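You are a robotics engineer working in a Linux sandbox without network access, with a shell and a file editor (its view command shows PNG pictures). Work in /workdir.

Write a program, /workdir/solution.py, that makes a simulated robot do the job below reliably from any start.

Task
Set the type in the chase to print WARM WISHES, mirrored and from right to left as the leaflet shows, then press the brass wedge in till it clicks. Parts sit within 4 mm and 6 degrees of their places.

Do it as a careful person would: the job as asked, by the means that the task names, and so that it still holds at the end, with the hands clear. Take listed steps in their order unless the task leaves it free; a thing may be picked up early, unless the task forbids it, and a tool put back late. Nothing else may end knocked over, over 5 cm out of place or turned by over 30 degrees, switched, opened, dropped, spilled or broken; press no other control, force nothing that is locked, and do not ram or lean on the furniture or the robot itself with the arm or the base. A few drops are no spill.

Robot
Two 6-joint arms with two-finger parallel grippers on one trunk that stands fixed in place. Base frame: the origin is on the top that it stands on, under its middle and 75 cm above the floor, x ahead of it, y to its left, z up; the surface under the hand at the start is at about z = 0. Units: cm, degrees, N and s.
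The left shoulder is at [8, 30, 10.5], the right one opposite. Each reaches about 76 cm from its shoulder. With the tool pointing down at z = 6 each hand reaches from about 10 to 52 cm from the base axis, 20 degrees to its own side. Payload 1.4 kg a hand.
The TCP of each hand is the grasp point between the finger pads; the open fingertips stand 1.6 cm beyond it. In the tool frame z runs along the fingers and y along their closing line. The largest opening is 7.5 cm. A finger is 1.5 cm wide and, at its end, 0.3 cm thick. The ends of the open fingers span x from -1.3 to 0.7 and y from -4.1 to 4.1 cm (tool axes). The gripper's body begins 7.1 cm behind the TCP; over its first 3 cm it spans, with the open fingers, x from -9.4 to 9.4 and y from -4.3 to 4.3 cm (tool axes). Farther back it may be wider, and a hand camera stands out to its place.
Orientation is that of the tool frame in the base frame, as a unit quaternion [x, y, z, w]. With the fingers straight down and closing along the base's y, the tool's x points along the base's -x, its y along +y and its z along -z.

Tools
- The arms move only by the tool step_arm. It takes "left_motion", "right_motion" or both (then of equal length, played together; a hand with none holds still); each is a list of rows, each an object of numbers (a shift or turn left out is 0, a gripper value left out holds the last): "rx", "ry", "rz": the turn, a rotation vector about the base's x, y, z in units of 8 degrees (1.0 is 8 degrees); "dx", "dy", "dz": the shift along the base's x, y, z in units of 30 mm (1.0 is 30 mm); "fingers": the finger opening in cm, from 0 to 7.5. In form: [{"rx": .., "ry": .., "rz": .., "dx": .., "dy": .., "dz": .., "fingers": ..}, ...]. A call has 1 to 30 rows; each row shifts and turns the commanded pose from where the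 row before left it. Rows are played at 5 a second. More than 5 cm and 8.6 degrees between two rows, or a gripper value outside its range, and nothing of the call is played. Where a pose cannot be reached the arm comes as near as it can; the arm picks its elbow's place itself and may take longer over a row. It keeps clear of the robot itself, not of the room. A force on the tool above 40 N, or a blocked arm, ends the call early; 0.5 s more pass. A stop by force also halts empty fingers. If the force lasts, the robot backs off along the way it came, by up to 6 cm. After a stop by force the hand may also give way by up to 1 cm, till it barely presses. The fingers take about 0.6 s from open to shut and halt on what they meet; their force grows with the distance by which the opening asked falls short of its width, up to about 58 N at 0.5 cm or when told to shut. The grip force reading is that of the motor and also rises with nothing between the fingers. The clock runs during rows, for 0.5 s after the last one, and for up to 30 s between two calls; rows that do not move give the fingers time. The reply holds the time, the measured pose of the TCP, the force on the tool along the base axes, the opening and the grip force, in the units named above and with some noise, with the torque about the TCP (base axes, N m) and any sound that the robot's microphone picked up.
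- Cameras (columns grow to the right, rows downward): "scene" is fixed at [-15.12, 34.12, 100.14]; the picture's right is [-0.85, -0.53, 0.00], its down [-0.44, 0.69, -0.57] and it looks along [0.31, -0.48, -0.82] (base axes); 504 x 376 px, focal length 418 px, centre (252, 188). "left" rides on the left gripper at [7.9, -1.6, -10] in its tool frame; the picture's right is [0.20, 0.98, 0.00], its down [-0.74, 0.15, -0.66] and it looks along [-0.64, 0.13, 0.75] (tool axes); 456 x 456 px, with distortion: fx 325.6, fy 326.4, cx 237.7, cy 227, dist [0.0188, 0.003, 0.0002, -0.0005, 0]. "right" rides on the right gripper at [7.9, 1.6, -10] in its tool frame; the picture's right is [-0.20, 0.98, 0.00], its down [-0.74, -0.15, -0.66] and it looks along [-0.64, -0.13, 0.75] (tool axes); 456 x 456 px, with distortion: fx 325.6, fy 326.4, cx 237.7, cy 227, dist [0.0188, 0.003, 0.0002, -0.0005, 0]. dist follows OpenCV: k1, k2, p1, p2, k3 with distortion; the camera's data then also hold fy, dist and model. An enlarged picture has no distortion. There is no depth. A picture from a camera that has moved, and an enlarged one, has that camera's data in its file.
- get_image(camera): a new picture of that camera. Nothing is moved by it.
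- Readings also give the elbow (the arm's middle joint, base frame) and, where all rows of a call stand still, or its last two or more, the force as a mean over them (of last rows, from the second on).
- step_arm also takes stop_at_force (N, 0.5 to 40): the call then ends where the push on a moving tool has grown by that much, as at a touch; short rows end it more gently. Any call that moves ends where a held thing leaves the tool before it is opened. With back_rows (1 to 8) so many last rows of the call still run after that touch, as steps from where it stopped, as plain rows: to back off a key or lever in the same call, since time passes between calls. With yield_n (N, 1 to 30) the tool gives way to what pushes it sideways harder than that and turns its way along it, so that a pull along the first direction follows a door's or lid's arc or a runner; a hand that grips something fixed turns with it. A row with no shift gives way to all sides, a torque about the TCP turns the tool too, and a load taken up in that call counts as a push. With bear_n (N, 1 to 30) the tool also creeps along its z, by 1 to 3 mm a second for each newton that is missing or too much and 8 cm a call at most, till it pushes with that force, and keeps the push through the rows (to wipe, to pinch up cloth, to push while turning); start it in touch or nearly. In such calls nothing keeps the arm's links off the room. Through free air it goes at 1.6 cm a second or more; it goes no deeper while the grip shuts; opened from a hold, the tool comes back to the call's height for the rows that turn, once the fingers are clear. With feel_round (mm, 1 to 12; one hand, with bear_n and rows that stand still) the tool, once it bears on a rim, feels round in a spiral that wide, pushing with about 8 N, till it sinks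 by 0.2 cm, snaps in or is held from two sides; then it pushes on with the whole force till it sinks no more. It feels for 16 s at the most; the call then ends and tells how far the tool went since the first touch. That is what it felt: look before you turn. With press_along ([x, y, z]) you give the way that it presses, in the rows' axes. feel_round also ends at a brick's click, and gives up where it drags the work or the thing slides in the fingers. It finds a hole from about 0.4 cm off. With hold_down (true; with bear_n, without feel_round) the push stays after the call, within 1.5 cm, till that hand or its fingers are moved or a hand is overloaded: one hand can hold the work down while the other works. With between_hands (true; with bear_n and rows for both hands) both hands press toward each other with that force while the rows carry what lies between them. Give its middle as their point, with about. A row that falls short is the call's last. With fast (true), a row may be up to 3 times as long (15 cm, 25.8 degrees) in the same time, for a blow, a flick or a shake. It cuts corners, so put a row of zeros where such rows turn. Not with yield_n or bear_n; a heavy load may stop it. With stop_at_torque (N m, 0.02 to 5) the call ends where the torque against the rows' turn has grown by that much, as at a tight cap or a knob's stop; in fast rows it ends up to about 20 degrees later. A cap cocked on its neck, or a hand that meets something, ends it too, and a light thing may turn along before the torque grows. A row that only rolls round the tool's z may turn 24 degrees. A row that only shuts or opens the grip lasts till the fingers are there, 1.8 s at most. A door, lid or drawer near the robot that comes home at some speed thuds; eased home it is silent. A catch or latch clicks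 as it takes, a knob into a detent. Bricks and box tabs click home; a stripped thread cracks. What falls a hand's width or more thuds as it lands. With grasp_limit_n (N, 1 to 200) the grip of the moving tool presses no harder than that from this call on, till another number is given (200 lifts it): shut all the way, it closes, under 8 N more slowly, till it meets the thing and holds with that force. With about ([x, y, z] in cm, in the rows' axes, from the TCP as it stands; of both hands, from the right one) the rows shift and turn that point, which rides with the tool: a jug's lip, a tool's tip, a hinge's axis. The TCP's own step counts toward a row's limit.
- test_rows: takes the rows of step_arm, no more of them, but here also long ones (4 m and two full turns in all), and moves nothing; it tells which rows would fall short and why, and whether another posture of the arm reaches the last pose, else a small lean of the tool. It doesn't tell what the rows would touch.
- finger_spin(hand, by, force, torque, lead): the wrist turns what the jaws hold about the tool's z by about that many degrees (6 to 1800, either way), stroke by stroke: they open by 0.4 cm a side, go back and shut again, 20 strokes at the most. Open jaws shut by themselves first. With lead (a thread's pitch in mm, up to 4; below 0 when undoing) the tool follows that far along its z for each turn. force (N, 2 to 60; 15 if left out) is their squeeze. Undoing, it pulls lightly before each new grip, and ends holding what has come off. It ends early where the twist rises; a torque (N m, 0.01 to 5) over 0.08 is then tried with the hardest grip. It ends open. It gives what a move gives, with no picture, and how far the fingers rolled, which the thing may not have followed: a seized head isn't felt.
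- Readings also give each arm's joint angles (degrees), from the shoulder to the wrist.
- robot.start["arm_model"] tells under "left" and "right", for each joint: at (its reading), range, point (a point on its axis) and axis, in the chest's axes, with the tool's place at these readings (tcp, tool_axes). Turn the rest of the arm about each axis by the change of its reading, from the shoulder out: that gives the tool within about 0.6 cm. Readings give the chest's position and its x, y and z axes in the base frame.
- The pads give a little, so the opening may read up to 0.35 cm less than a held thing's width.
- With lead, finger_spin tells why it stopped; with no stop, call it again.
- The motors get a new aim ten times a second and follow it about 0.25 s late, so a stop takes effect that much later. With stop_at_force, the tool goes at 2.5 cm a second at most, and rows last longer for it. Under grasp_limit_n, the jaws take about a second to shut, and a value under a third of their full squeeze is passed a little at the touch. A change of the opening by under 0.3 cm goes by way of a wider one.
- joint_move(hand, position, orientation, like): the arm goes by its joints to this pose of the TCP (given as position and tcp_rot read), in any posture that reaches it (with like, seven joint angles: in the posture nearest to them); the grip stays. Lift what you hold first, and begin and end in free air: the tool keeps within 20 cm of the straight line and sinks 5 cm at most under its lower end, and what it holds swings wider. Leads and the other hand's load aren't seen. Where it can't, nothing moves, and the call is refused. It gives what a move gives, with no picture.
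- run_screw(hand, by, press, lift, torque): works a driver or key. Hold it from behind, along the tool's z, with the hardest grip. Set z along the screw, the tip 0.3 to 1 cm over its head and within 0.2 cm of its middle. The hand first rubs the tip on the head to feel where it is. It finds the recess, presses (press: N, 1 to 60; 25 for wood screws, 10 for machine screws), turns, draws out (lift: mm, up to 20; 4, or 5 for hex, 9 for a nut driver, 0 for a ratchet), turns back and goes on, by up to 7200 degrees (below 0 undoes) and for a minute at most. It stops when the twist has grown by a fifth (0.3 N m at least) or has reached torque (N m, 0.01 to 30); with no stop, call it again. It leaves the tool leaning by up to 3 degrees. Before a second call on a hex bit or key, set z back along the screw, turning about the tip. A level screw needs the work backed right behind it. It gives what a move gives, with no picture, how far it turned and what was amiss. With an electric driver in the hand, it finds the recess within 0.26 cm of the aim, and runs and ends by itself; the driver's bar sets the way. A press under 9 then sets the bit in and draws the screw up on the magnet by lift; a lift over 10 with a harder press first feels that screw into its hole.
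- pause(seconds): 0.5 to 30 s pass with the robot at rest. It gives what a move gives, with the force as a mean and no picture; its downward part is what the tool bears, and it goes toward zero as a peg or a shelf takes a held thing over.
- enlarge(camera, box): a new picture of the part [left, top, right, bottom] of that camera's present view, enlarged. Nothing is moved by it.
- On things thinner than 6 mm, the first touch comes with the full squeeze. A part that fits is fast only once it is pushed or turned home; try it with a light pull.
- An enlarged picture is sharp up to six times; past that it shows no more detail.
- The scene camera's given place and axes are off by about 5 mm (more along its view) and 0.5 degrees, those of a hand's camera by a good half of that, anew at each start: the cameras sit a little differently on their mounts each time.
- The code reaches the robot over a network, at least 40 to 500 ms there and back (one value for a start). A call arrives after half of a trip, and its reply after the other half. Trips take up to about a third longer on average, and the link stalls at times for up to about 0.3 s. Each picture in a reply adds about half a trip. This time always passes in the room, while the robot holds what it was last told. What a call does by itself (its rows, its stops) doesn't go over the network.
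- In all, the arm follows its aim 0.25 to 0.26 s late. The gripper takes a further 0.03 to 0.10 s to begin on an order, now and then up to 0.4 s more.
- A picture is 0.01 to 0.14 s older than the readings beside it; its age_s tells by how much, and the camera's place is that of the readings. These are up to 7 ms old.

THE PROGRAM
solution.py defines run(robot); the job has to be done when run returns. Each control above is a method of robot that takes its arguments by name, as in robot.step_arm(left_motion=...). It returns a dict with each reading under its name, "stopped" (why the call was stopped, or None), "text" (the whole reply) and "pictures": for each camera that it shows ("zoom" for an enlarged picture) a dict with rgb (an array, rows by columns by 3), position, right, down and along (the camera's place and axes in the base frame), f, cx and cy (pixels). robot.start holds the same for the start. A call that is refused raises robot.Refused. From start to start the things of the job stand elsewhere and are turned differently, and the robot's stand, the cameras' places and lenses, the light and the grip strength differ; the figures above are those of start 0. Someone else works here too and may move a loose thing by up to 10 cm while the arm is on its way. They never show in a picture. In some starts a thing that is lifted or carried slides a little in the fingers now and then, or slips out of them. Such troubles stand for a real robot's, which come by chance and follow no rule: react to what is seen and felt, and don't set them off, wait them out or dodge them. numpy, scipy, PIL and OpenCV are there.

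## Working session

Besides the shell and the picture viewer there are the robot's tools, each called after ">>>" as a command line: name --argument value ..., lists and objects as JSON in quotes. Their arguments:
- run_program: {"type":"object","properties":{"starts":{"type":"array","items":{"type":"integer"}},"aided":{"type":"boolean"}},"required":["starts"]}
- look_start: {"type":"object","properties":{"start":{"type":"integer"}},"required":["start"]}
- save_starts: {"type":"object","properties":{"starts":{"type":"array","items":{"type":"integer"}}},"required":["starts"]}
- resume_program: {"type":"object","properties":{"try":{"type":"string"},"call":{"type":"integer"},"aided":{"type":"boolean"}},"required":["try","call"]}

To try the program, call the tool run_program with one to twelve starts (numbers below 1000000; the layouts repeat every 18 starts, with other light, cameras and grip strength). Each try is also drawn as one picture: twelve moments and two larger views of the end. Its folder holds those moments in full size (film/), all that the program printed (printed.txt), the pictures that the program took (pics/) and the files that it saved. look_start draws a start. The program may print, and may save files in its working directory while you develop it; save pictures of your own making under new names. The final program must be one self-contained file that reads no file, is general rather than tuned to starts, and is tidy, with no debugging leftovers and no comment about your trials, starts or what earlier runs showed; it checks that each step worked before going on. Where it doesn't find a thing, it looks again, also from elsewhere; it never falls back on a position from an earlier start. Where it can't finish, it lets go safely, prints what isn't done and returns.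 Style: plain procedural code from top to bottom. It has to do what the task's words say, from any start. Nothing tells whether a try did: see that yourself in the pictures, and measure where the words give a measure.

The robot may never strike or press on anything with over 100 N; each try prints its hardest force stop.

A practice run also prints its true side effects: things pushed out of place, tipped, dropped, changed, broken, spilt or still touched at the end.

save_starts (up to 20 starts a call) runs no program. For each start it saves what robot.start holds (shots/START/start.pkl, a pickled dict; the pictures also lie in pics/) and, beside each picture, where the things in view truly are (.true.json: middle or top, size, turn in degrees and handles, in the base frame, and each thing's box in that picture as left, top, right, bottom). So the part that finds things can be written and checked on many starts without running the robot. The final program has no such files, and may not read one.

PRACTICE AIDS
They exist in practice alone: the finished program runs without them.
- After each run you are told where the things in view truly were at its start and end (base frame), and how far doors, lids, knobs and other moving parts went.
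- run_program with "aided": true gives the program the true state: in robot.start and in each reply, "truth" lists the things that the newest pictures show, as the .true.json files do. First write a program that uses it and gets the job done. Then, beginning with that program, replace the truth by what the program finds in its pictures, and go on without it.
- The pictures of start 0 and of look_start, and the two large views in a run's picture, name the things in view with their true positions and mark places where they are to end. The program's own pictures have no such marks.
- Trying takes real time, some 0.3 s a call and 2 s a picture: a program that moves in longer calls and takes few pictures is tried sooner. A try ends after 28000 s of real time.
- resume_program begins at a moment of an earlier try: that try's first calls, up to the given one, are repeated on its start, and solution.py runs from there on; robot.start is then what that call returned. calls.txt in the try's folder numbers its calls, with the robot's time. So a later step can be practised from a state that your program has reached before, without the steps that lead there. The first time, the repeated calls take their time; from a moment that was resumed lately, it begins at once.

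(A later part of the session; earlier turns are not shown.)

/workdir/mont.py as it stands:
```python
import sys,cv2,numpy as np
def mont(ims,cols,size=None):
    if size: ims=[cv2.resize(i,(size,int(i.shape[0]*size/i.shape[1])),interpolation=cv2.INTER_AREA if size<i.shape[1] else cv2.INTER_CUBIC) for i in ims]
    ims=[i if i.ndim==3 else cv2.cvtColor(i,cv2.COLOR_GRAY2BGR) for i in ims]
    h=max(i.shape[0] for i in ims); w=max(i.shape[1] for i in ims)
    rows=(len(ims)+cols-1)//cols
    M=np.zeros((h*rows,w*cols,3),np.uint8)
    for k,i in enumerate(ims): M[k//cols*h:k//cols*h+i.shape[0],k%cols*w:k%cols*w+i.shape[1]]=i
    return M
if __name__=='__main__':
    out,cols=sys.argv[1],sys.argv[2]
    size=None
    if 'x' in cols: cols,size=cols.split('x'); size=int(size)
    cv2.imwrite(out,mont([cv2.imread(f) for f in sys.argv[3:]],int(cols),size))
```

View /workdir/pics/a.png

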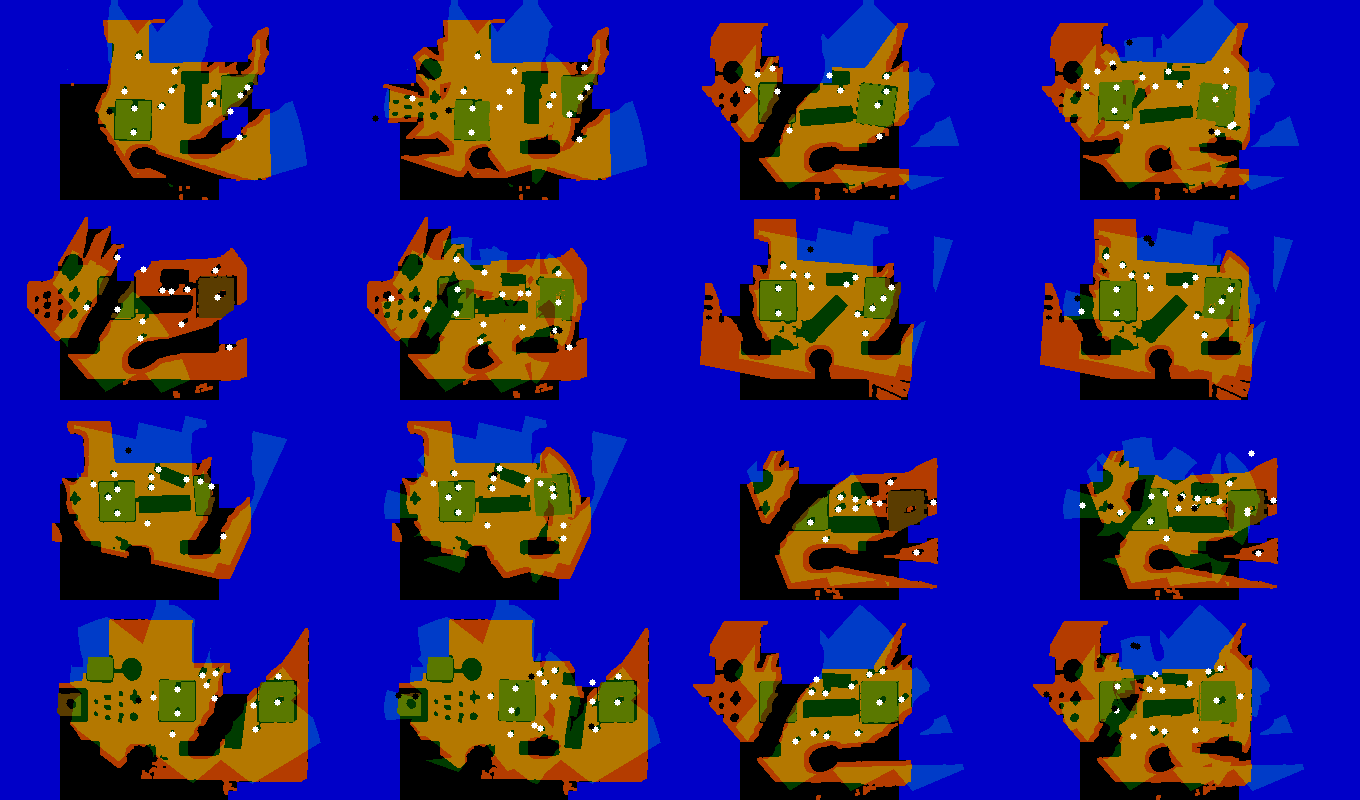

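```bash
cd /workdir && ls && wc -l src/*.py && cat src/a_head.py
```

```text
cal.pkl
close.pkl
edge0.py
ex.py
kin.py
lst.py
mont.py
off.py
out.txt
pics
prog.py
runs
shots
solution.py
src
start0
t1.pkl
t1.py
t10.py
t11.py
t12.py
t13.py
t14.py
t15.py
t16.py
t16_0.pkl
t16_1.pkl
t17.py
t18.py
t19.py
t2.py
t20.py
t20_0.pkl
t20_1.pkl
t3.py
t4.pkl
t4.py
t5.py
t6.py
t7.py
t8.py
t9.py
t9_0.pkl
t9_1.pkl
t9a.txt
t9b.txt
  132 src/a_head.py
  283 src/b_arm.py
  121 src/c_view.py
  353 src/d_find.py
   19 src/dev.py
  212 src/e_know.py
 1120 total
"""Set WARM * WISHES in the type chase, mirrored from the START end, and press the wedge home.

Lengths are in cm, angles in degrees unless a name says otherwise. A pose is a 4 x 4 matrix.
A block's frame has its origin under its middle, x to the right of its mirrored glyph and y to the
glyph's top. The chase's frame has its origin under its middle, x toward START and y like a set block.
"""
from itertools import product

import cv2
import numpy as np
from scipy.optimize import least_squares
from scipy.spatial.transform import Rotation

HANDS = ("right", "left")
LINE = "WARM*WISHES"
WEDGE, CHASE, FINGERS = "wedge", "chase", "fingers"
X, Y, Z = np.eye(3)

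# Blocks: widths, and the glyphs' outlines (holes after a slash) in tenths of a mm.
WIDTH = {"W": 2.5, "A": 2.0, "R": 1.7, "M": 2.3, "*": 2.2, "I": 1.0, "S": 1.5, "H": 1.8, "E": 1.4,
         "O": 2.1, "N": 1.9, "T": 1.6, WEDGE: 1.4}
DEPTH, BODY, FACE, DRAFT = 2.6, 2.1, 2.3, 0.02
WEDGE_TOP, TAPER, WEDGE_FOOT = 3.2, 0.85, 1.0
GLYPHS = {
    "W": "-105 100 -65 -100 -27 -100 0 50 27 -100 65 -100 105 100 73 100 46 -55 18 100 -18 100 -46 -55 -73 100",
    "A": "-21 100 -80 -100 -46 -100 -31 -48 31 -48 46 -100 80 -100 21 100 / 0 66 24 -17 -24 -17",
    "R": "-23 100 -45 85 -57 62 -57 28 -49 0 -27 -17 -65 -100 -32 -100 2 -25 34 -25 34 -100 65 -100 65 100"
         " / -13 69 34 69 34 7 -11 8 -26 23 -26 54",
    "M": "-95 100 -95 -100 -61 -100 -61 49 -14 -100 14 -100 61 49 61 -100 95 -100 95 100 44 100 0 -44 -44 100",
    "*": "15 -9 41 -9 58 -27 80 -21 99 0 80 21 58 27 41 9",
    "I": "-19 100 -19 -100 19 -100 19 100",
    "S": "-21 100 -44 84 -51 52 -26 47 -20 63 -11 71 9 72 23 61 23 45 16 27 -17 16 -42 5 -54 -24 -54 -55"
         " -46 -83 -23 -100 21 -100 46 -80 55 -47 30 -39 24 -59 8 -67 -14 -68 -29 -54 -27 -31 -14 -18"
         " 17 -9 41 7 49 35 48 62 40 85 18 100",
    "H": "-70 100 -70 -100 -36 -100 -36 -14 36 -14 36 -100 70 -100 70 100 36 100 36 20 -36 20 -36 100",
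    "E": "-45 100 -45 70 25 70 25 17 -40 17 -40 -14 25 -14 25 -70 -50 -70 -50 -100 50 -100 50 100",
    "O": "-27 100 -66 73 -85 25 -85 -25 -66 -73 -27 -100 27 -100 66 -73 85 -25 85 25 66 73 27 100"
         " / -16 67 16 67 41 46 52 0 41 -46 16 -67 -16 -67 -41 -46 -52 0 -41 46",
    "N": "74 100 32 100 -42 -50 -42 100 -74 100 -74 -100 -32 -100 42 50 42 -100 74 -100",
    "T": "-59 100 -59 70 -14 70 -14 -100 14 -100 14 70 59 70 59 100",
}

# The chase: half sizes of plate, rails and channel, and the heights of the channel's floor and the rails.
PLATE, RAILS, CHANNEL = (12.85, 4.0), (12.35, 2.36), (11.15, 1.36)
FLOOR, RAIL_TOP = 0.9, 1.8
INLAY = -11.75

# The gripper as balls in the tool frame: x, y (for a finger, outward from its pad), z and radius.
FINGER_BALLS = np.array([
    [0.3, 0.12, 1.35, 0.25], [-0.5, 0.12, 1.35, 0.25], [0.25, 0.18, 0.7, 0.36], [-0.9, 0.18, 0.7, 0.36],
    [0.15, 0.25, -0.2, 0.48], [-1.45, 0.25, -0.2, 0.48], [0.0, 0.5, -1.6, 0.7], [-2.4, 0.5, -1.6, 0.7],
    [-0.1, 0.9, -3.6, 1.0], [-3.7, 0.9, -3.3, 1.0], [-0.3, 1.3, -6.0, 1.4], [-5.6, 1.3, -5.3, 1.3],
    [-8.3, 1.3, -6.2, 1.4]])
PALM_BALLS = np.array([
    [-0.6, -3.4, -7.5, 1.5], [-0.6, 3.4, -7.5, 1.5], [-8.2, -3.4, -7.5, 1.5], [-8.2, 3.4, -7.5, 1.5],
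    [-7.6, 0, -9.5, 2.3], [-4.4, 0, -11.5, 3.2], [-4.4, 0, -16.4, 3.6]])
MAST_BALLS = np.array([[0, 0, 2, 5.2], [0, 0, 6.5, 4.0], [-15, -4, 65, 5], [-15, 4, 65, 5]]
                      + [[0.32 * (4 - z), 0, z, 2.9] for z in range(10, 62, 3)])
FINGER_EDGE = np.array([[-2.97, 0, -1.46], [-0.67, 0, 1.55], [0.46, 0, 1.57], [0.58, 0.22, 1.51], [0.6, 0.61, -0.77]])
TIP, WIDE_OPEN = 1.6, 7.5

# The map of the table: its cells, and the space between the arms that is taken to be free of tall things.
PITCH = 0.5
CELLS = np.stack(np.meshgrid(np.arange(-20, 80, PITCH), np.arange(-100, 70, PITCH), 0.0, indexing="ij"), -1)[:, :, 0]
CORE = (CELLS[..., 0] < 38) & (np.abs(CELLS[..., 1]) < 40)
LEAFLET_LEAN, TRAY_RIM = 0.27, 0.8


class Stuck(Exception):
    """The job cannot go on."""


# ---------------------------------------------------------------- poses

def frame(turn=None, place=(0, 0, 0)):
    turn = np.eye(3) if turn is None else np.asarray(turn)
    pose = np.zeros(turn.shape[:-2] + (4, 4))
    pose[..., :3, :3], pose[..., :3, 3], pose[..., 3, 3] = turn, place, 1
    return pose


def shift(x=0.0, y=0.0, z=0.0):
    return frame(None, (x, y, z))


def spin(axis, degrees):
    """The turn about a unit axis through the origin; degrees may be an array."""
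    angle = np.radians(degrees)[..., None, None]
    cross = np.cross(np.eye(3), axis)
    return frame(np.eye(3) + np.sin(angle) * cross + (1 - np.cos(angle)) * (cross @ cross))


def inverse(pose):
    return np.linalg.inv(pose)


def carry(pose, points):
    return np.asarray(points) @ np.swapaxes(pose[..., :3, :3], -1, -2) + (
        pose[..., None, :3, 3] if pose.ndim > 2 else pose[:3, 3])


def unit(vectors):
    return vectors / (np.linalg.norm(vectors, axis=-1, keepdims=True) + 1e-12)


def difference(goal, pose):
    """The shift and the rotation vector, in the base's axes, that take pose to goal."""
    turn = Rotation.from_matrix(goal[:3, :3] @ pose[:3, :3].T).as_rotvec(degrees=True)
    return np.r_[goal[:3, 3] - pose[:3, 3], turn]


def offset(step):
    return frame(Rotation.from_rotvec(step[3:], degrees=True).as_matrix(), step[:3])


def raised(pose, height):
    return shift(z=height) @ pose


def heading(pose):
    return np.degrees(np.arctan2(pose[1, 0], pose[0, 0]))


def tilt(pose):
    return np.degrees(np.arccos(np.clip(pose[2, 2], -1, 1)))


def pointing_down(place, yaw=0.0, lean=0.0):
    """A tool pose. At yaw 0 the camera is on the robot's side; a positive lean tips the hand toward it."""
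    return shift(*place) @ spin(Z, yaw) @ spin(Y, 180.0 - lean)
```

```bash
cd /workdir && cat src/b_arm.py
```

```text
# ---------------------------------------------------------------- the arms

def arm_from(start, hand):
    """An arm's joints and its outline as balls, both in the posture of the start."""
    model, chest = start["arm_model"][hand], np.array(start["chest position"])
    used = [j for j, (low, high) in enumerate(model["range"]) if high > low]
    points, axes = np.array(model["point"])[used] + chest, unit(np.array(model["axis"])[used])
    tool = frame(np.array(model["tool_axes"]).T, model["tcp"] + chest)
    tool[:3, :3] = Rotation.from_matrix(tool[:3, :3]).as_matrix()
    wrist = carry(tool, PALM_BALLS[-1, :3])
    motor = wrist + 6.4 * unit(points[4] - wrist)
    balls = [(0, points[0] * [1, 1, 0] + 3 * Z, 4.2), (0, points[1], 4.2)]
    balls += [(1, points[1] + t * (points[2] - points[1]), r) for t, r in ((.25, 3.6), (.5, 3.6), (.75, 4), (1, 5.5))]
    balls += [(2, points[2] + t * (points[3] - points[2]), 4.5) for t in (.25, .5, .75, 1)]
    balls += [(3, motor, 4.4), (3, (motor + points[3]) / 2, 4.0)]
    lens = inverse(pose_in(start, hand)) @ camera_of(start["pictures"][hand])
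    palm = np.vstack([PALM_BALLS, np.r_[lens[:3, 3] + [0.8, 0, -0.9], 1.8], np.r_[lens[:3, 3] * [0.5, 0.7, 1.1], 1.2]])
    return {"used": used, "at": np.array(model["at"])[used], "range": np.array(model["range"])[used],
            "points": points, "axes": axes, "tool": tool, "balls": balls, "palm": palm,
            "slack": np.zeros(6), "given_lens": lens, "lens": lens, "held": None}


def links(arm, joints):
    """How far each link has moved from the posture of the start."""
    moved, chain = np.eye(4), []
    for j in range(6):
        turn = spin(arm["axes"][j], joints[..., j] - arm["at"][j])
        turn[..., :3, 3] = arm["points"][j] - turn[..., :3, :3] @ arm["points"][j]
        moved = moved @ turn
        chain.append(moved)
    return chain


def tool_at(arm, joints):
    return links(arm, joints)[5] @ arm["tool"]


def joints_for(arm, poses):
    """The joint angles for tool poses, and how many degrees they stay inside their ranges (-1: no reach)."""
    poses = np.asarray(poses).reshape(-1, 4, 4)
    on_roll = arm["points"][5] + np.outer([0, 15], arm["axes"][5])
    goal = carry(poses @ inverse(arm["tool"]), on_roll)
    reach, rest = goal[:, 0] - arm["points"][0], on_roll[0] - arm["points"][0]
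    joints = np.tile(arm["at"], (len(poses), 1))
    swing = np.arctan2(reach[:, 1], reach[:, 0]) - np.arctan2(rest[1], rest[0])
    joints[:, 0] += np.degrees(swing) * arm["axes"][0, 2]
    for _ in range(16):
        chain = links(arm, joints)
        here = carry(chain[4], on_roll)
        miss = (goal - here).reshape(-1, 6, 1)
        lever = np.stack([np.cross((chain[j][:, :3, :3] @ arm["axes"][j])[:, None],
                                   here - carry(chain[j], arm["points"][j:j + 1])).reshape(-1, 6)
                          for j in range(5)], axis=1)
        step = np.degrees(np.linalg.solve(lever @ lever.swapaxes(1, 2) + 0.3 * np.eye(5), lever @ miss)[..., 0])
        joints[:, :5] += step / np.maximum(1, np.abs(step).max(1, keepdims=True) / 20)
    tools = tool_at(arm, joints)
    along = np.sign(arm["axes"][5] @ arm["tool"][:3, 2])
    roll = np.arctan2((poses[:, :3, 0] * tools[:, :3, 1]).sum(1), (poses[:, :3, 0] * tools[:, :3, 0]).sum(1))
    joints[:, 5] = (joints[:, 5] + along * np.degrees(roll) + 180) % 360 - 180
    read = joints - arm["slack"]
    spare = np.minimum(read - arm["range"][:, 0], arm["range"][:, 1] - read).min(1)
    return joints, np.where(np.abs(miss).max((1, 2)) < 0.03, spare, -1.0)


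def pose_in(reply, hand):
    return frame(Rotation.from_quat(reply[hand + "_tcp_rot"]).as_matrix(), reply[hand + "_position"])


def camera_of(picture):
    axes = np.array([picture["right"], picture["down"], picture["along"]]).T
    return frame(Rotation.from_matrix(axes).as_matrix(), picture["position"])


def other_hand(hand):
    return HANDS[hand == "right"]


def read_pose(job, hand):
    return pose_in(job["now"], hand)


def read_joints(job, hand):
    return np.array(job["now"][hand + "_joint angles"])[job[hand]["used"]]


def true_joints(job, hand):
    return read_joints(job, hand) + job[hand]["slack"]


def correction(arm, joints):
    """What takes the tool's pose as read at these joint readings to its true pose."""
    return tool_at(arm, joints + arm["slack"]) @ inverse(tool_at(arm, joints))


def true_pose(job, hand):
    return correction(job[hand], read_joints(job, hand)) @ read_pose(job, hand)


def opening(job, hand):
    return job["now"][hand + "_gripper_width"]


# ---------------------------------------------------------------- room to move

def hand_balls(arm, width):
    return np.vstack([arm["palm"]] + [(FINGER_BALLS + [0, width / 2, 0, 0]) * [1, side, 1, 1] for side in (1, -1)])


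def outline(arm, joints, width, load=None):
    """Centres and radii of the balls that cover an arm, its fingers and, as the last ones, its load."""
    chain = links(arm, np.atleast_2d(joints))
    hand = np.vstack([hand_balls(arm, width)] + ([] if load is None else [np.r_[carry(load, 1.2 * Z), 1.5]]))
    centres = [carry(chain[link], centre[None]) for link, centre, _ in arm["balls"]]
    centres.append(carry(chain[5] @ arm["tool"], hand[:, :3]))
    return np.concatenate(centres, axis=1), np.r_[[ball[2] for ball in arm["balls"]], hand[:, 3]]


def gap_between(centres, radii, others, other_radii):
    squares = ((centres ** 2).sum(-1)[..., None] + (others ** 2).sum(-1)[..., None, :]
               - 2 * centres @ np.swapaxes(others, -1, -2))
    return (np.sqrt(np.maximum(squares, 0)) - radii[:, None] - other_radii).min((-1, -2))


def on_map(grid, points):
    cell = np.clip(np.rint((points[..., :2] - CELLS[0, 0, :2]) / PITCH).astype(int), 0, np.array(CORE.shape) - 1)
    return grid[cell[..., 0], cell[..., 1]]


def wall_gap(job, points):
    """How far points are from the walls, the leaflets (they lean back) and all that has not been seen yet."""
    return on_map(job["room"], points - points[..., 2:] * LEAFLET_LEAN * X)


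def balls_now(job, hand):
    centres, radii = outline(job[hand], true_joints(job, hand), opening(job, hand))
    return centres[0], radii


def room_gap(job, hand, joints, width, load=None, other_arm=True):
    """The least distance from the arm to walls, leaflets, the mast, the other arm and its own foot."""
    centres, radii = outline(job[hand], joints, width, load)
    others, other_radii = balls_now(job, other_hand(hand))
    count = len(others) if other_arm else 3
    return np.min([gap_between(centres[:, 10:], radii[10:], centres[:, :5], radii[:5]),
                   gap_between(centres, radii, MAST_BALLS[:, :3], MAST_BALLS[:, 3]),
                   gap_between(centres, radii, others[:count], other_radii[:count]) - 0.5,
                   (wall_gap(job, centres[:, 4:]) - radii[4:]).min(1)], axis=0)


def table_gap(job, hand, tools, width, boxes):
    """The least distance from the hand to boxes, given as (pose, low corner, high corner), and to the trays' rims."""
    balls = hand_balls(job[hand], width)
    centres, radii = carry(tools, balls[:, :3]), balls[:, 3]
    gaps = [(centres[..., 2] - radii - np.where(balls[:, 2] > -1, -1.0, TRAY_RIM)).min(1)]
    for pose, low, high in boxes:
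        local = carry(inverse(pose), centres)
        gaps.append((np.linalg.norm(local - np.clip(local, low, high), axis=-1) - radii).min(1))
    return np.min(gaps, axis=0)


def cruise_gap(job, hand, joints, other_arm=True):
    """Like room_gap for the hand as it is now, which must also stay above all that lies on the table."""
    held, width = job[hand]["held"], opening(job, hand)
    load = None if held is None else held["in_hand"]
    centres, radii = outline(job[hand], joints, width, load)
    above = (centres[:, 6:, 2] - radii[6:]).min(1) - (3.6 if held else 6.5)
    return np.minimum(room_gap(job, hand, joints, width, load, other_arm), above)


def between(start, goal, degrees):
    return np.linspace(start, goal, int(np.abs(goal - start).max() / degrees) + 2)


def plan_way(job, hand, goal):
    """Joint postures that lead from the present one to goal with room to spare, or None."""
    arm, start = job[hand], true_joints(job, hand)
    ends = cruise_gap(job, hand, np.array([start, goal]))

    def free(*stations):
        way = np.vstack([between(a, b, 3) for a, b in zip(stations, stations[1:])])
        gone, left = (np.abs(way - end).max(1) for end in (start, goal))
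        needed = np.minimum(1.5, np.minimum(ends[0] - 0.2 + 0.04 * gone, ends[1] - 0.2 + 0.04 * left))
        return (cruise_gap(job, hand, way) >= needed).all()

    if free(start, goal):
        return [start, goal]
    chance = np.random.default_rng(0)
    for spread in (8, 16, 30, 45):
        vias = start + (goal - start) * np.sort(chance.random((150, 2, 1)), axis=1)
        vias += (chance.normal(size=(150, 1, 6)) + 0.5 * chance.normal(size=(150, 2, 6))) * spread * 0.8
        vias = np.clip(vias, arm["range"][:, 0] + arm["slack"] + 4, arm["range"][:, 1] + arm["slack"] - 4)
        vias[..., 4] = np.clip(vias[..., 4], 40, 140)
        vias = vias[(cruise_gap(job, hand, vias.reshape(-1, 6)).reshape(-1, 2) > 1.5).all(1)]
        detour = sum(np.linalg.norm(b - a, axis=-1) for a, b in
                     ((start, vias[:, 0]), (vias[:, 0], vias[:, 1]), (vias[:, 1], goal)))
        for first, second in vias[np.argsort(detour)][:60]:
            if free(start, first, second, goal):
                return [start, first, second, goal]
    return None


# ---------------------------------------------------------------- moving

def play(job, hand, steps, fingers=None, **options):
    """Run steps (shift in cm, turn in degrees) as rows. Returns whether the robot stopped them."""
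    names = ("dx", "dy", "dz", "rx", "ry", "rz")
    rows = [dict(zip(names, (np.asarray(step) / [3, 3, 3, 8, 8, 8]).tolist())) for step in steps]
    if fingers is not None:
        rows[0]["fingers"] = float(fingers)
    for first in range(0, len(rows), 30):
        job["now"] = job["robot"].step_arm(**{hand + "_motion": rows[first:first + 30]}, **options)
        if job["now"]["stopped"]:
            return True
    return False


def set_fingers(job, hand, width, **options):
    play(job, hand, np.zeros((3, 6)), width, **options)


def move(job, hand, goal, pace=1.5, **options):
    """Go straight to a true pose, by at most pace cm a row. Returns whether the robot stopped it."""
    arm = job[hand]
    joints, spare = joints_for(arm, goal)
    read = joints[0] - arm["slack"] if spare[0] > -1 else read_joints(job, hand)
    step = difference(inverse(correction(arm, read)) @ goal, read_pose(job, hand))
    count = int(max(np.linalg.norm(step[:3]) / pace, np.linalg.norm(step[3:]) / 5)) + 1
    return play(job, hand, [step / count] * count, **options)


def is_at(job, hand, goal, cm, degrees):
    miss = difference(goal, true_pose(job, hand))
    return np.linalg.norm(miss[:3]) < cm and np.linalg.norm(miss[3:]) < degrees


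def settle(job, hand, goal, cm=0.3, degrees=2.0, tries=3):
    """Correct the pose until the readings agree with goal."""
    for _ in range(tries):
        if is_at(job, hand, goal, cm, degrees) or move(job, hand, goal):
            break
    return is_at(job, hand, goal, cm, degrees)


def travel(job, hand, goal, fingers=None):
    """Take the hand through free air to a true pose. Returns whether it got there."""
    arm = job[hand]
    joints, spare = joints_for(arm, goal)
    way = plan_way(job, hand, joints[0]) if spare[0] > 0 else None
    if way is None:
        return False
    postures = np.vstack([between(a, b, 0.7) for a, b in zip(way, way[1:])])
    poses = tool_at(arm, postures - arm["slack"])
    steps, last = [], read_pose(job, hand)
    for index, pose in enumerate(poses):
        step = difference(pose, last)
        ease = min(1.0, 0.35 + 0.05 * min(index, len(poses) - index))
        if np.linalg.norm(step[:3]) > 2.6 * ease or np.linalg.norm(step[3:]) > 6 * ease or index == len(poses) - 1:
            steps.append(step)
            last = pose
    return not play(job, hand, steps, fingers) and (is_at(job, hand, goal, 0.6, 3) or
                                                    is_at(job, hand, goal, 3, 10) and settle(job, hand, goal, 0.6, 3))


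def make_way(job, hand, point):
    """Swing the other arm away from where this hand is going to work."""
    other = other_hand(hand)
    arm, lane = job[other], np.linspace(job[hand]["points"][0], point, 8)

    def distance(joints):
        centres = outline(arm, joints, WIDE_OPEN)[0][:, 5:, None]
        return np.minimum(np.linalg.norm((centres - lane)[..., :2], axis=-1).min((1, 2)), 26)

    now = true_joints(job, other)
    poses = np.array([shift(*arm["points"][0, :2]) @ spin(Z, swing) @ pointing_down((reach, 0, 13))
                      for swing, reach in product(range(-105, 106, 15), (20, 26))])
    joints, spare = joints_for(arm, poses)
    gain = distance(joints) - distance(now) - np.abs(joints - now).max(1) / 40
    gain[(spare < 4) | (cruise_gap(job, other, joints) < 1.5)] = 0
    for index in np.argsort(-gain)[:4]:
        if gain[index] < 2 or travel(job, other, poses[index]):
            break
```

```bash
cd /workdir && cat src/c_view.py && cat src/dev.py && cat prog.py && cat off.py
```

```text
# ---------------------------------------------------------------- pictures

def project(view, points):
    local = (np.asarray(points) - view["pose"][:3, 3]) @ view["pose"][:3, :3]
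    return np.clip(local[..., :2] / np.maximum(local[..., 2:], 0.01) * view["f"] + view["centre"], -9999, 9999)


def sample(view, layer, points):
    """A layer of the picture where a grid of points appears in it; 0 outside the picture."""
    return cv2.remap(view[layer], project(view, points).astype(np.float32), None, cv2.INTER_LINEAR)


def eye_of(view):
    return view["pose"][:3, 3]


def scale_at(view, point):
    """Pixels to the cm."""
    return view["f"] / max((point - eye_of(view)) @ view["pose"][:3, 2], 1.0)


def finger_corners(width, side):
    profile = ((0.75, TIP + 0.15, 0.4), (-0.8, TIP + 0.15, 0.4), (0.8, -5.5, 2.6), (-9.4, -5.5, 2.6))
    return np.array([(x, side * (width / 2 + y), z) for x, z, thick in profile for y in (-0.08, thick)])


def tool_in(job, view):
    """The true pose of the tool whose camera took a picture."""
    return view["pose"] @ inverse(job[view["camera"]]["lens"])


def clear_of_robot(job, view, fingers=(1, -1)):
    """A layer that is 0 where the robot is in the picture and 1 elsewhere."""
    clear = np.ones(view["tone"].shape[:2], np.float32)
    balls = [MAST_BALLS]
    for hand in HANDS:
        balls.append(np.column_stack(balls_now(job, hand))[:10 if hand == view["camera"] else None])
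        if hand == view["camera"]:
            palm = np.array(list(product((1.2, -9.4), (-6.5, 6.5), (-6.7, -7))))
            for corners in [palm] + [finger_corners(opening(job, hand), side) for side in fingers]:
                pixels = project(view, carry(tool_in(job, view), corners))
                cv2.fillConvexPoly(clear, cv2.convexHull(pixels.astype(np.int32)), 0)
    for ball in np.vstack(balls):
        if (ball[:3] - eye_of(view)) @ view["pose"][:3, 2] > ball[3]:
            middle = project(view, ball[:3]).astype(int).tolist()
            cv2.circle(clear, middle, int(ball[3] * scale_at(view, ball[:3])), 0, -1)
    return clear


def placed_camera(job, view):
    """Where the camera truly was for a picture, as far as the arm's errors are known by now."""
    if view["camera"] == "scene":
        return view["read"]
    arm = job[view["camera"]]
    return correction(arm, view["joints"]) @ view["read"] @ inverse(arm["given_lens"]) @ arm["lens"]


def view_of(job, camera, picture):
    """A picture with its camera's data. Its tone holds the log of red, and how warm and how yellow each pixel is."""
    logs = cv2.GaussianBlur(np.log(picture["rgb"].astype(np.float32) + 12), (0, 0), 0.8)
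    view = {"camera": camera, "read": camera_of(picture), "f": picture["f"],
            "centre": np.array([picture["cx"], picture["cy"]]) - 0.5,
            "joints": None if camera == "scene" else read_joints(job, camera),
            "tone": logs @ np.float32([[1, 1, -0.6], [0, 0, 1], [0, -1, -0.4]])}
    view["pose"] = placed_camera(job, view)
    view["clear"] = clear_of_robot(job, view)
    return view


def look(job, camera, point=None, span=None):
    """Take a picture without distortion: the whole view, or one that is span cm wide around a point."""
    lens = job["robot"].start["pictures"][camera]
    size = np.array(lens["rgb"].shape[1::-1])
    middle, half = size / 2, size / 2
    if point is not None:
        pose = camera_of(lens) if camera == "scene" else true_pose(job, camera) @ job[camera]["lens"]
        whole = {"pose": pose, "f": lens["f"], "centre": (lens["cx"], lens["cy"])}
        half = half * np.clip(span * scale_at(whole, point) / size.min(), 1 / 6, 1)
        middle = np.clip(project(whole, point), half, size - half)
    box = np.r_[middle - half, middle + half].astype(int).tolist()
    return view_of(job, camera, job["robot"].enlarge(camera=camera, box=box)["pictures"]["zoom"])


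def viewpoints(job, hand, point, distance, slant=15.0, toward=None):
    """Tool poses that have point in the free half of the hand's picture, with their costs, best first.

    The camera should be about this far away, look this many degrees off the vertical, and look along toward.
    """
    arm = job[hand]
    yaw, lean, ahead, stretch = np.array(list(product(
        range(0, 360, 20), (-25, -12, 0, 15, 30), (20, 32), (0.8, 1, 1.25, 1.6)))).T
    poses = spin(Z, yaw) @ spin(Y, 180 - lean)
    sight = (poses @ arm["lens"] @ spin(X, 41 - ahead))[:, :3, 2]
    eyes = point - sight * (distance * stretch)[:, None]
    poses[:, :3, 3] = eyes - poses[:, :3, :3] @ arm["lens"][:3, 3]
    joints, spare = joints_for(arm, poses)
    cost = (np.abs(np.degrees(np.arccos(-sight[:, 2])) - slant) / 15 + 4 * np.abs(np.log(stretch))
            + np.abs(joints - true_joints(job, hand)).max(1) / 120 + np.abs(lean) / 60)
    if toward is not None:
        cost += 3 * (1 - unit(sight[:, :2]) @ toward[:2])
    good = np.flatnonzero(spare > 4)
    if len(good):
        rays = point + np.linspace(0.1, 0.8, 8)[:, None] * (eyes[good] - point)[:, None]
        own, radii = outline(arm, joints[good], WIDE_OPEN)
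        hidden = np.minimum(gap_between(rays, np.zeros(8), own[:, :10], radii[:10]),
                            gap_between(rays, np.zeros(8), MAST_BALLS[:, :3], MAST_BALLS[:, 3]))
        cost[good] += np.clip(2 - hidden, 0, 4) * 2
        good = good[cruise_gap(job, hand, joints[good], False) > 1.2]
    return [(cost[index], hand, poses[index]) for index in good[np.argsort(cost[good])]]


def aim(job, hands, point, distance, **wishes):
    """Bring one of these hands' cameras to bear on a point. Returns that hand, or None."""
    options = [option for hand in hands for option in viewpoints(job, hand, point, distance, **wishes)[:3]]
    for _, hand, pose in sorted(options, key=lambda option: option[0]):
        make_way(job, hand, pose[:3, 3])
        if travel(job, hand, pose, None if job[hand]["held"] else WIDE_OPEN):
            return hand
    return None



# ======== development only
import pickle, time, traceback, sys
np.set_printoptions(precision=2, suppress=True, linewidth=200)
LOG = []
OUT = open('out.txt', 'w')
def say(*a): print(*a, file=OUT, flush=True)
class Spy:
    def __init__(s, r): s.r = r; s.start = r.start; s.Refused = r.Refused; s.n = 0; s.last = r.start
    def __getattr__(s, name):
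        def call(**k):
            out = getattr(s.r, name)(**k); s.n += 1
            if 'clock' in out and 'right_position' in out: s.last = out
            LOG.append(dict(n=s.n, call=name, args=k, out=out, read={a: b for a, b in s.last.items() if a != 'pictures'}))
            if out.get('stopped') or name != 'test_rows' and any(w in out['text'] for w in ('reach', 'sound', 'short')):
                say('   #', s.n, name, out.get('stopped'), [l for l in out['text'].split('\n') if any(w in l for w in ('reach', 'sound', 'short'))])
            return out
        return call
def dump(robot, **k): pickle.dump(dict(start=robot.start, log=LOG, **k), open('log.pkl', 'wb'))
def run(robot):
    robot=Spy(robot); t0=time.time()
    free=((CELLS[...,0]<41)&(np.abs(CELLS[...,1])<45)).astype(np.uint8)
    job={'robot':robot,'now':robot.start,'room':(cv2.distanceTransform(free,cv2.DIST_L2,5)-cv2.distanceTransform(1-free,cv2.DIST_L2,5))*PITCH}
    for h in HANDS: job[h]=arm_from(robot.start,h)
    tr=robot.start['truth']; tr=tr['things'] if isinstance(tr,dict) else tr
    try:
        look(job,'scene')
        for x,y in product((12,42),(-55,-20,15)): look(job,'scene',np.array([x,y,0.]),40)
        for h in HANDS: look(job,h)
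        for x,y in [(25,-22),(42,-40),(45,-58),(20,-55),(5,-48),(12,-12),(40,-5),(25,5),(45,10),(25,30),(10,10)]:
            h=aim(job,HANDS,np.array([x,y,0.]),30,slant=25); say(x,y,h,time.time()-t0, h and true_joints(job,h))
            if h: look(job,h)
        ch=np.random.default_rng(int(abs(robot.start['pictures']['scene']['position'][0]*1000)))
        todo=[t for t in tr if 'wedge' in t['name'] or t['tilt']>45]*2+[t for t in tr if 'block' in t['name'] and ch.random()<.5]
        for t in todo:
            a=ch.random()*6.3; c=np.array(t['centre'])
            h=aim(job,HANDS,c,20,**(dict(slant=40,toward=np.array([np.cos(a),np.sin(a)])) if ch.random()<.5 else {})); say(t['name'],h,time.time()-t0)
            if h: look(job,h,c,12)
    except Exception: say(traceback.format_exc()); print('CRASH')
    dump(robot); print(time.time()-t0)
import pickle,glob,time,sys,os
for _f in sorted(glob.glob('/workdir/src/[a-z]_*.py')): exec(compile(open(_f).read(),_f,'exec'))
from mont import mont
np.set_printoptions(precision=2, suppress=True, linewidth=200)
def load(run): return pickle.load(open(glob.glob(f'/workdir/runs/{run}*/log.pkl')[0],'rb'))
def kind_of(name):
    if name.startswith('letter'): return name.split()[1].upper()
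    return {'snowflake block':'*','brass wedge':WEDGE,'type chase':CHASE}.get(name)
class Fake:
    def __init__(s,start): s.start=start
def job_of(start):
    if 'new_job' in globals(): return new_job(Fake(start))
    job={'robot':Fake(start),'now':start}
    for h in HANDS: job[h]=arm_from(start,h)
    return job
def view_in(job,l):
    job['now']=l['read']; p=list(l['out']['pictures'].values())[0]
    v=view_of(job,l['args']['camera'],p); v['rgb']=p['rgb']; v['n']=l['n']; v['truth']=l['out'].get('truth'); return v
def views(run):
    d=load(run); job=job_of(d['start'])
    return job,[view_in(job,l) for l in d['log'] if l['out'].get('pictures')]
RUNS=['009_start%d'%s for s in (20,33,22,23,25,31,35,28)]
def show(ims,cols,size=None): cv2.imwrite('/workdir/pics/a.png',mont([i[...,::-1] if i.ndim==3 else i for i in ims],cols,size))
```

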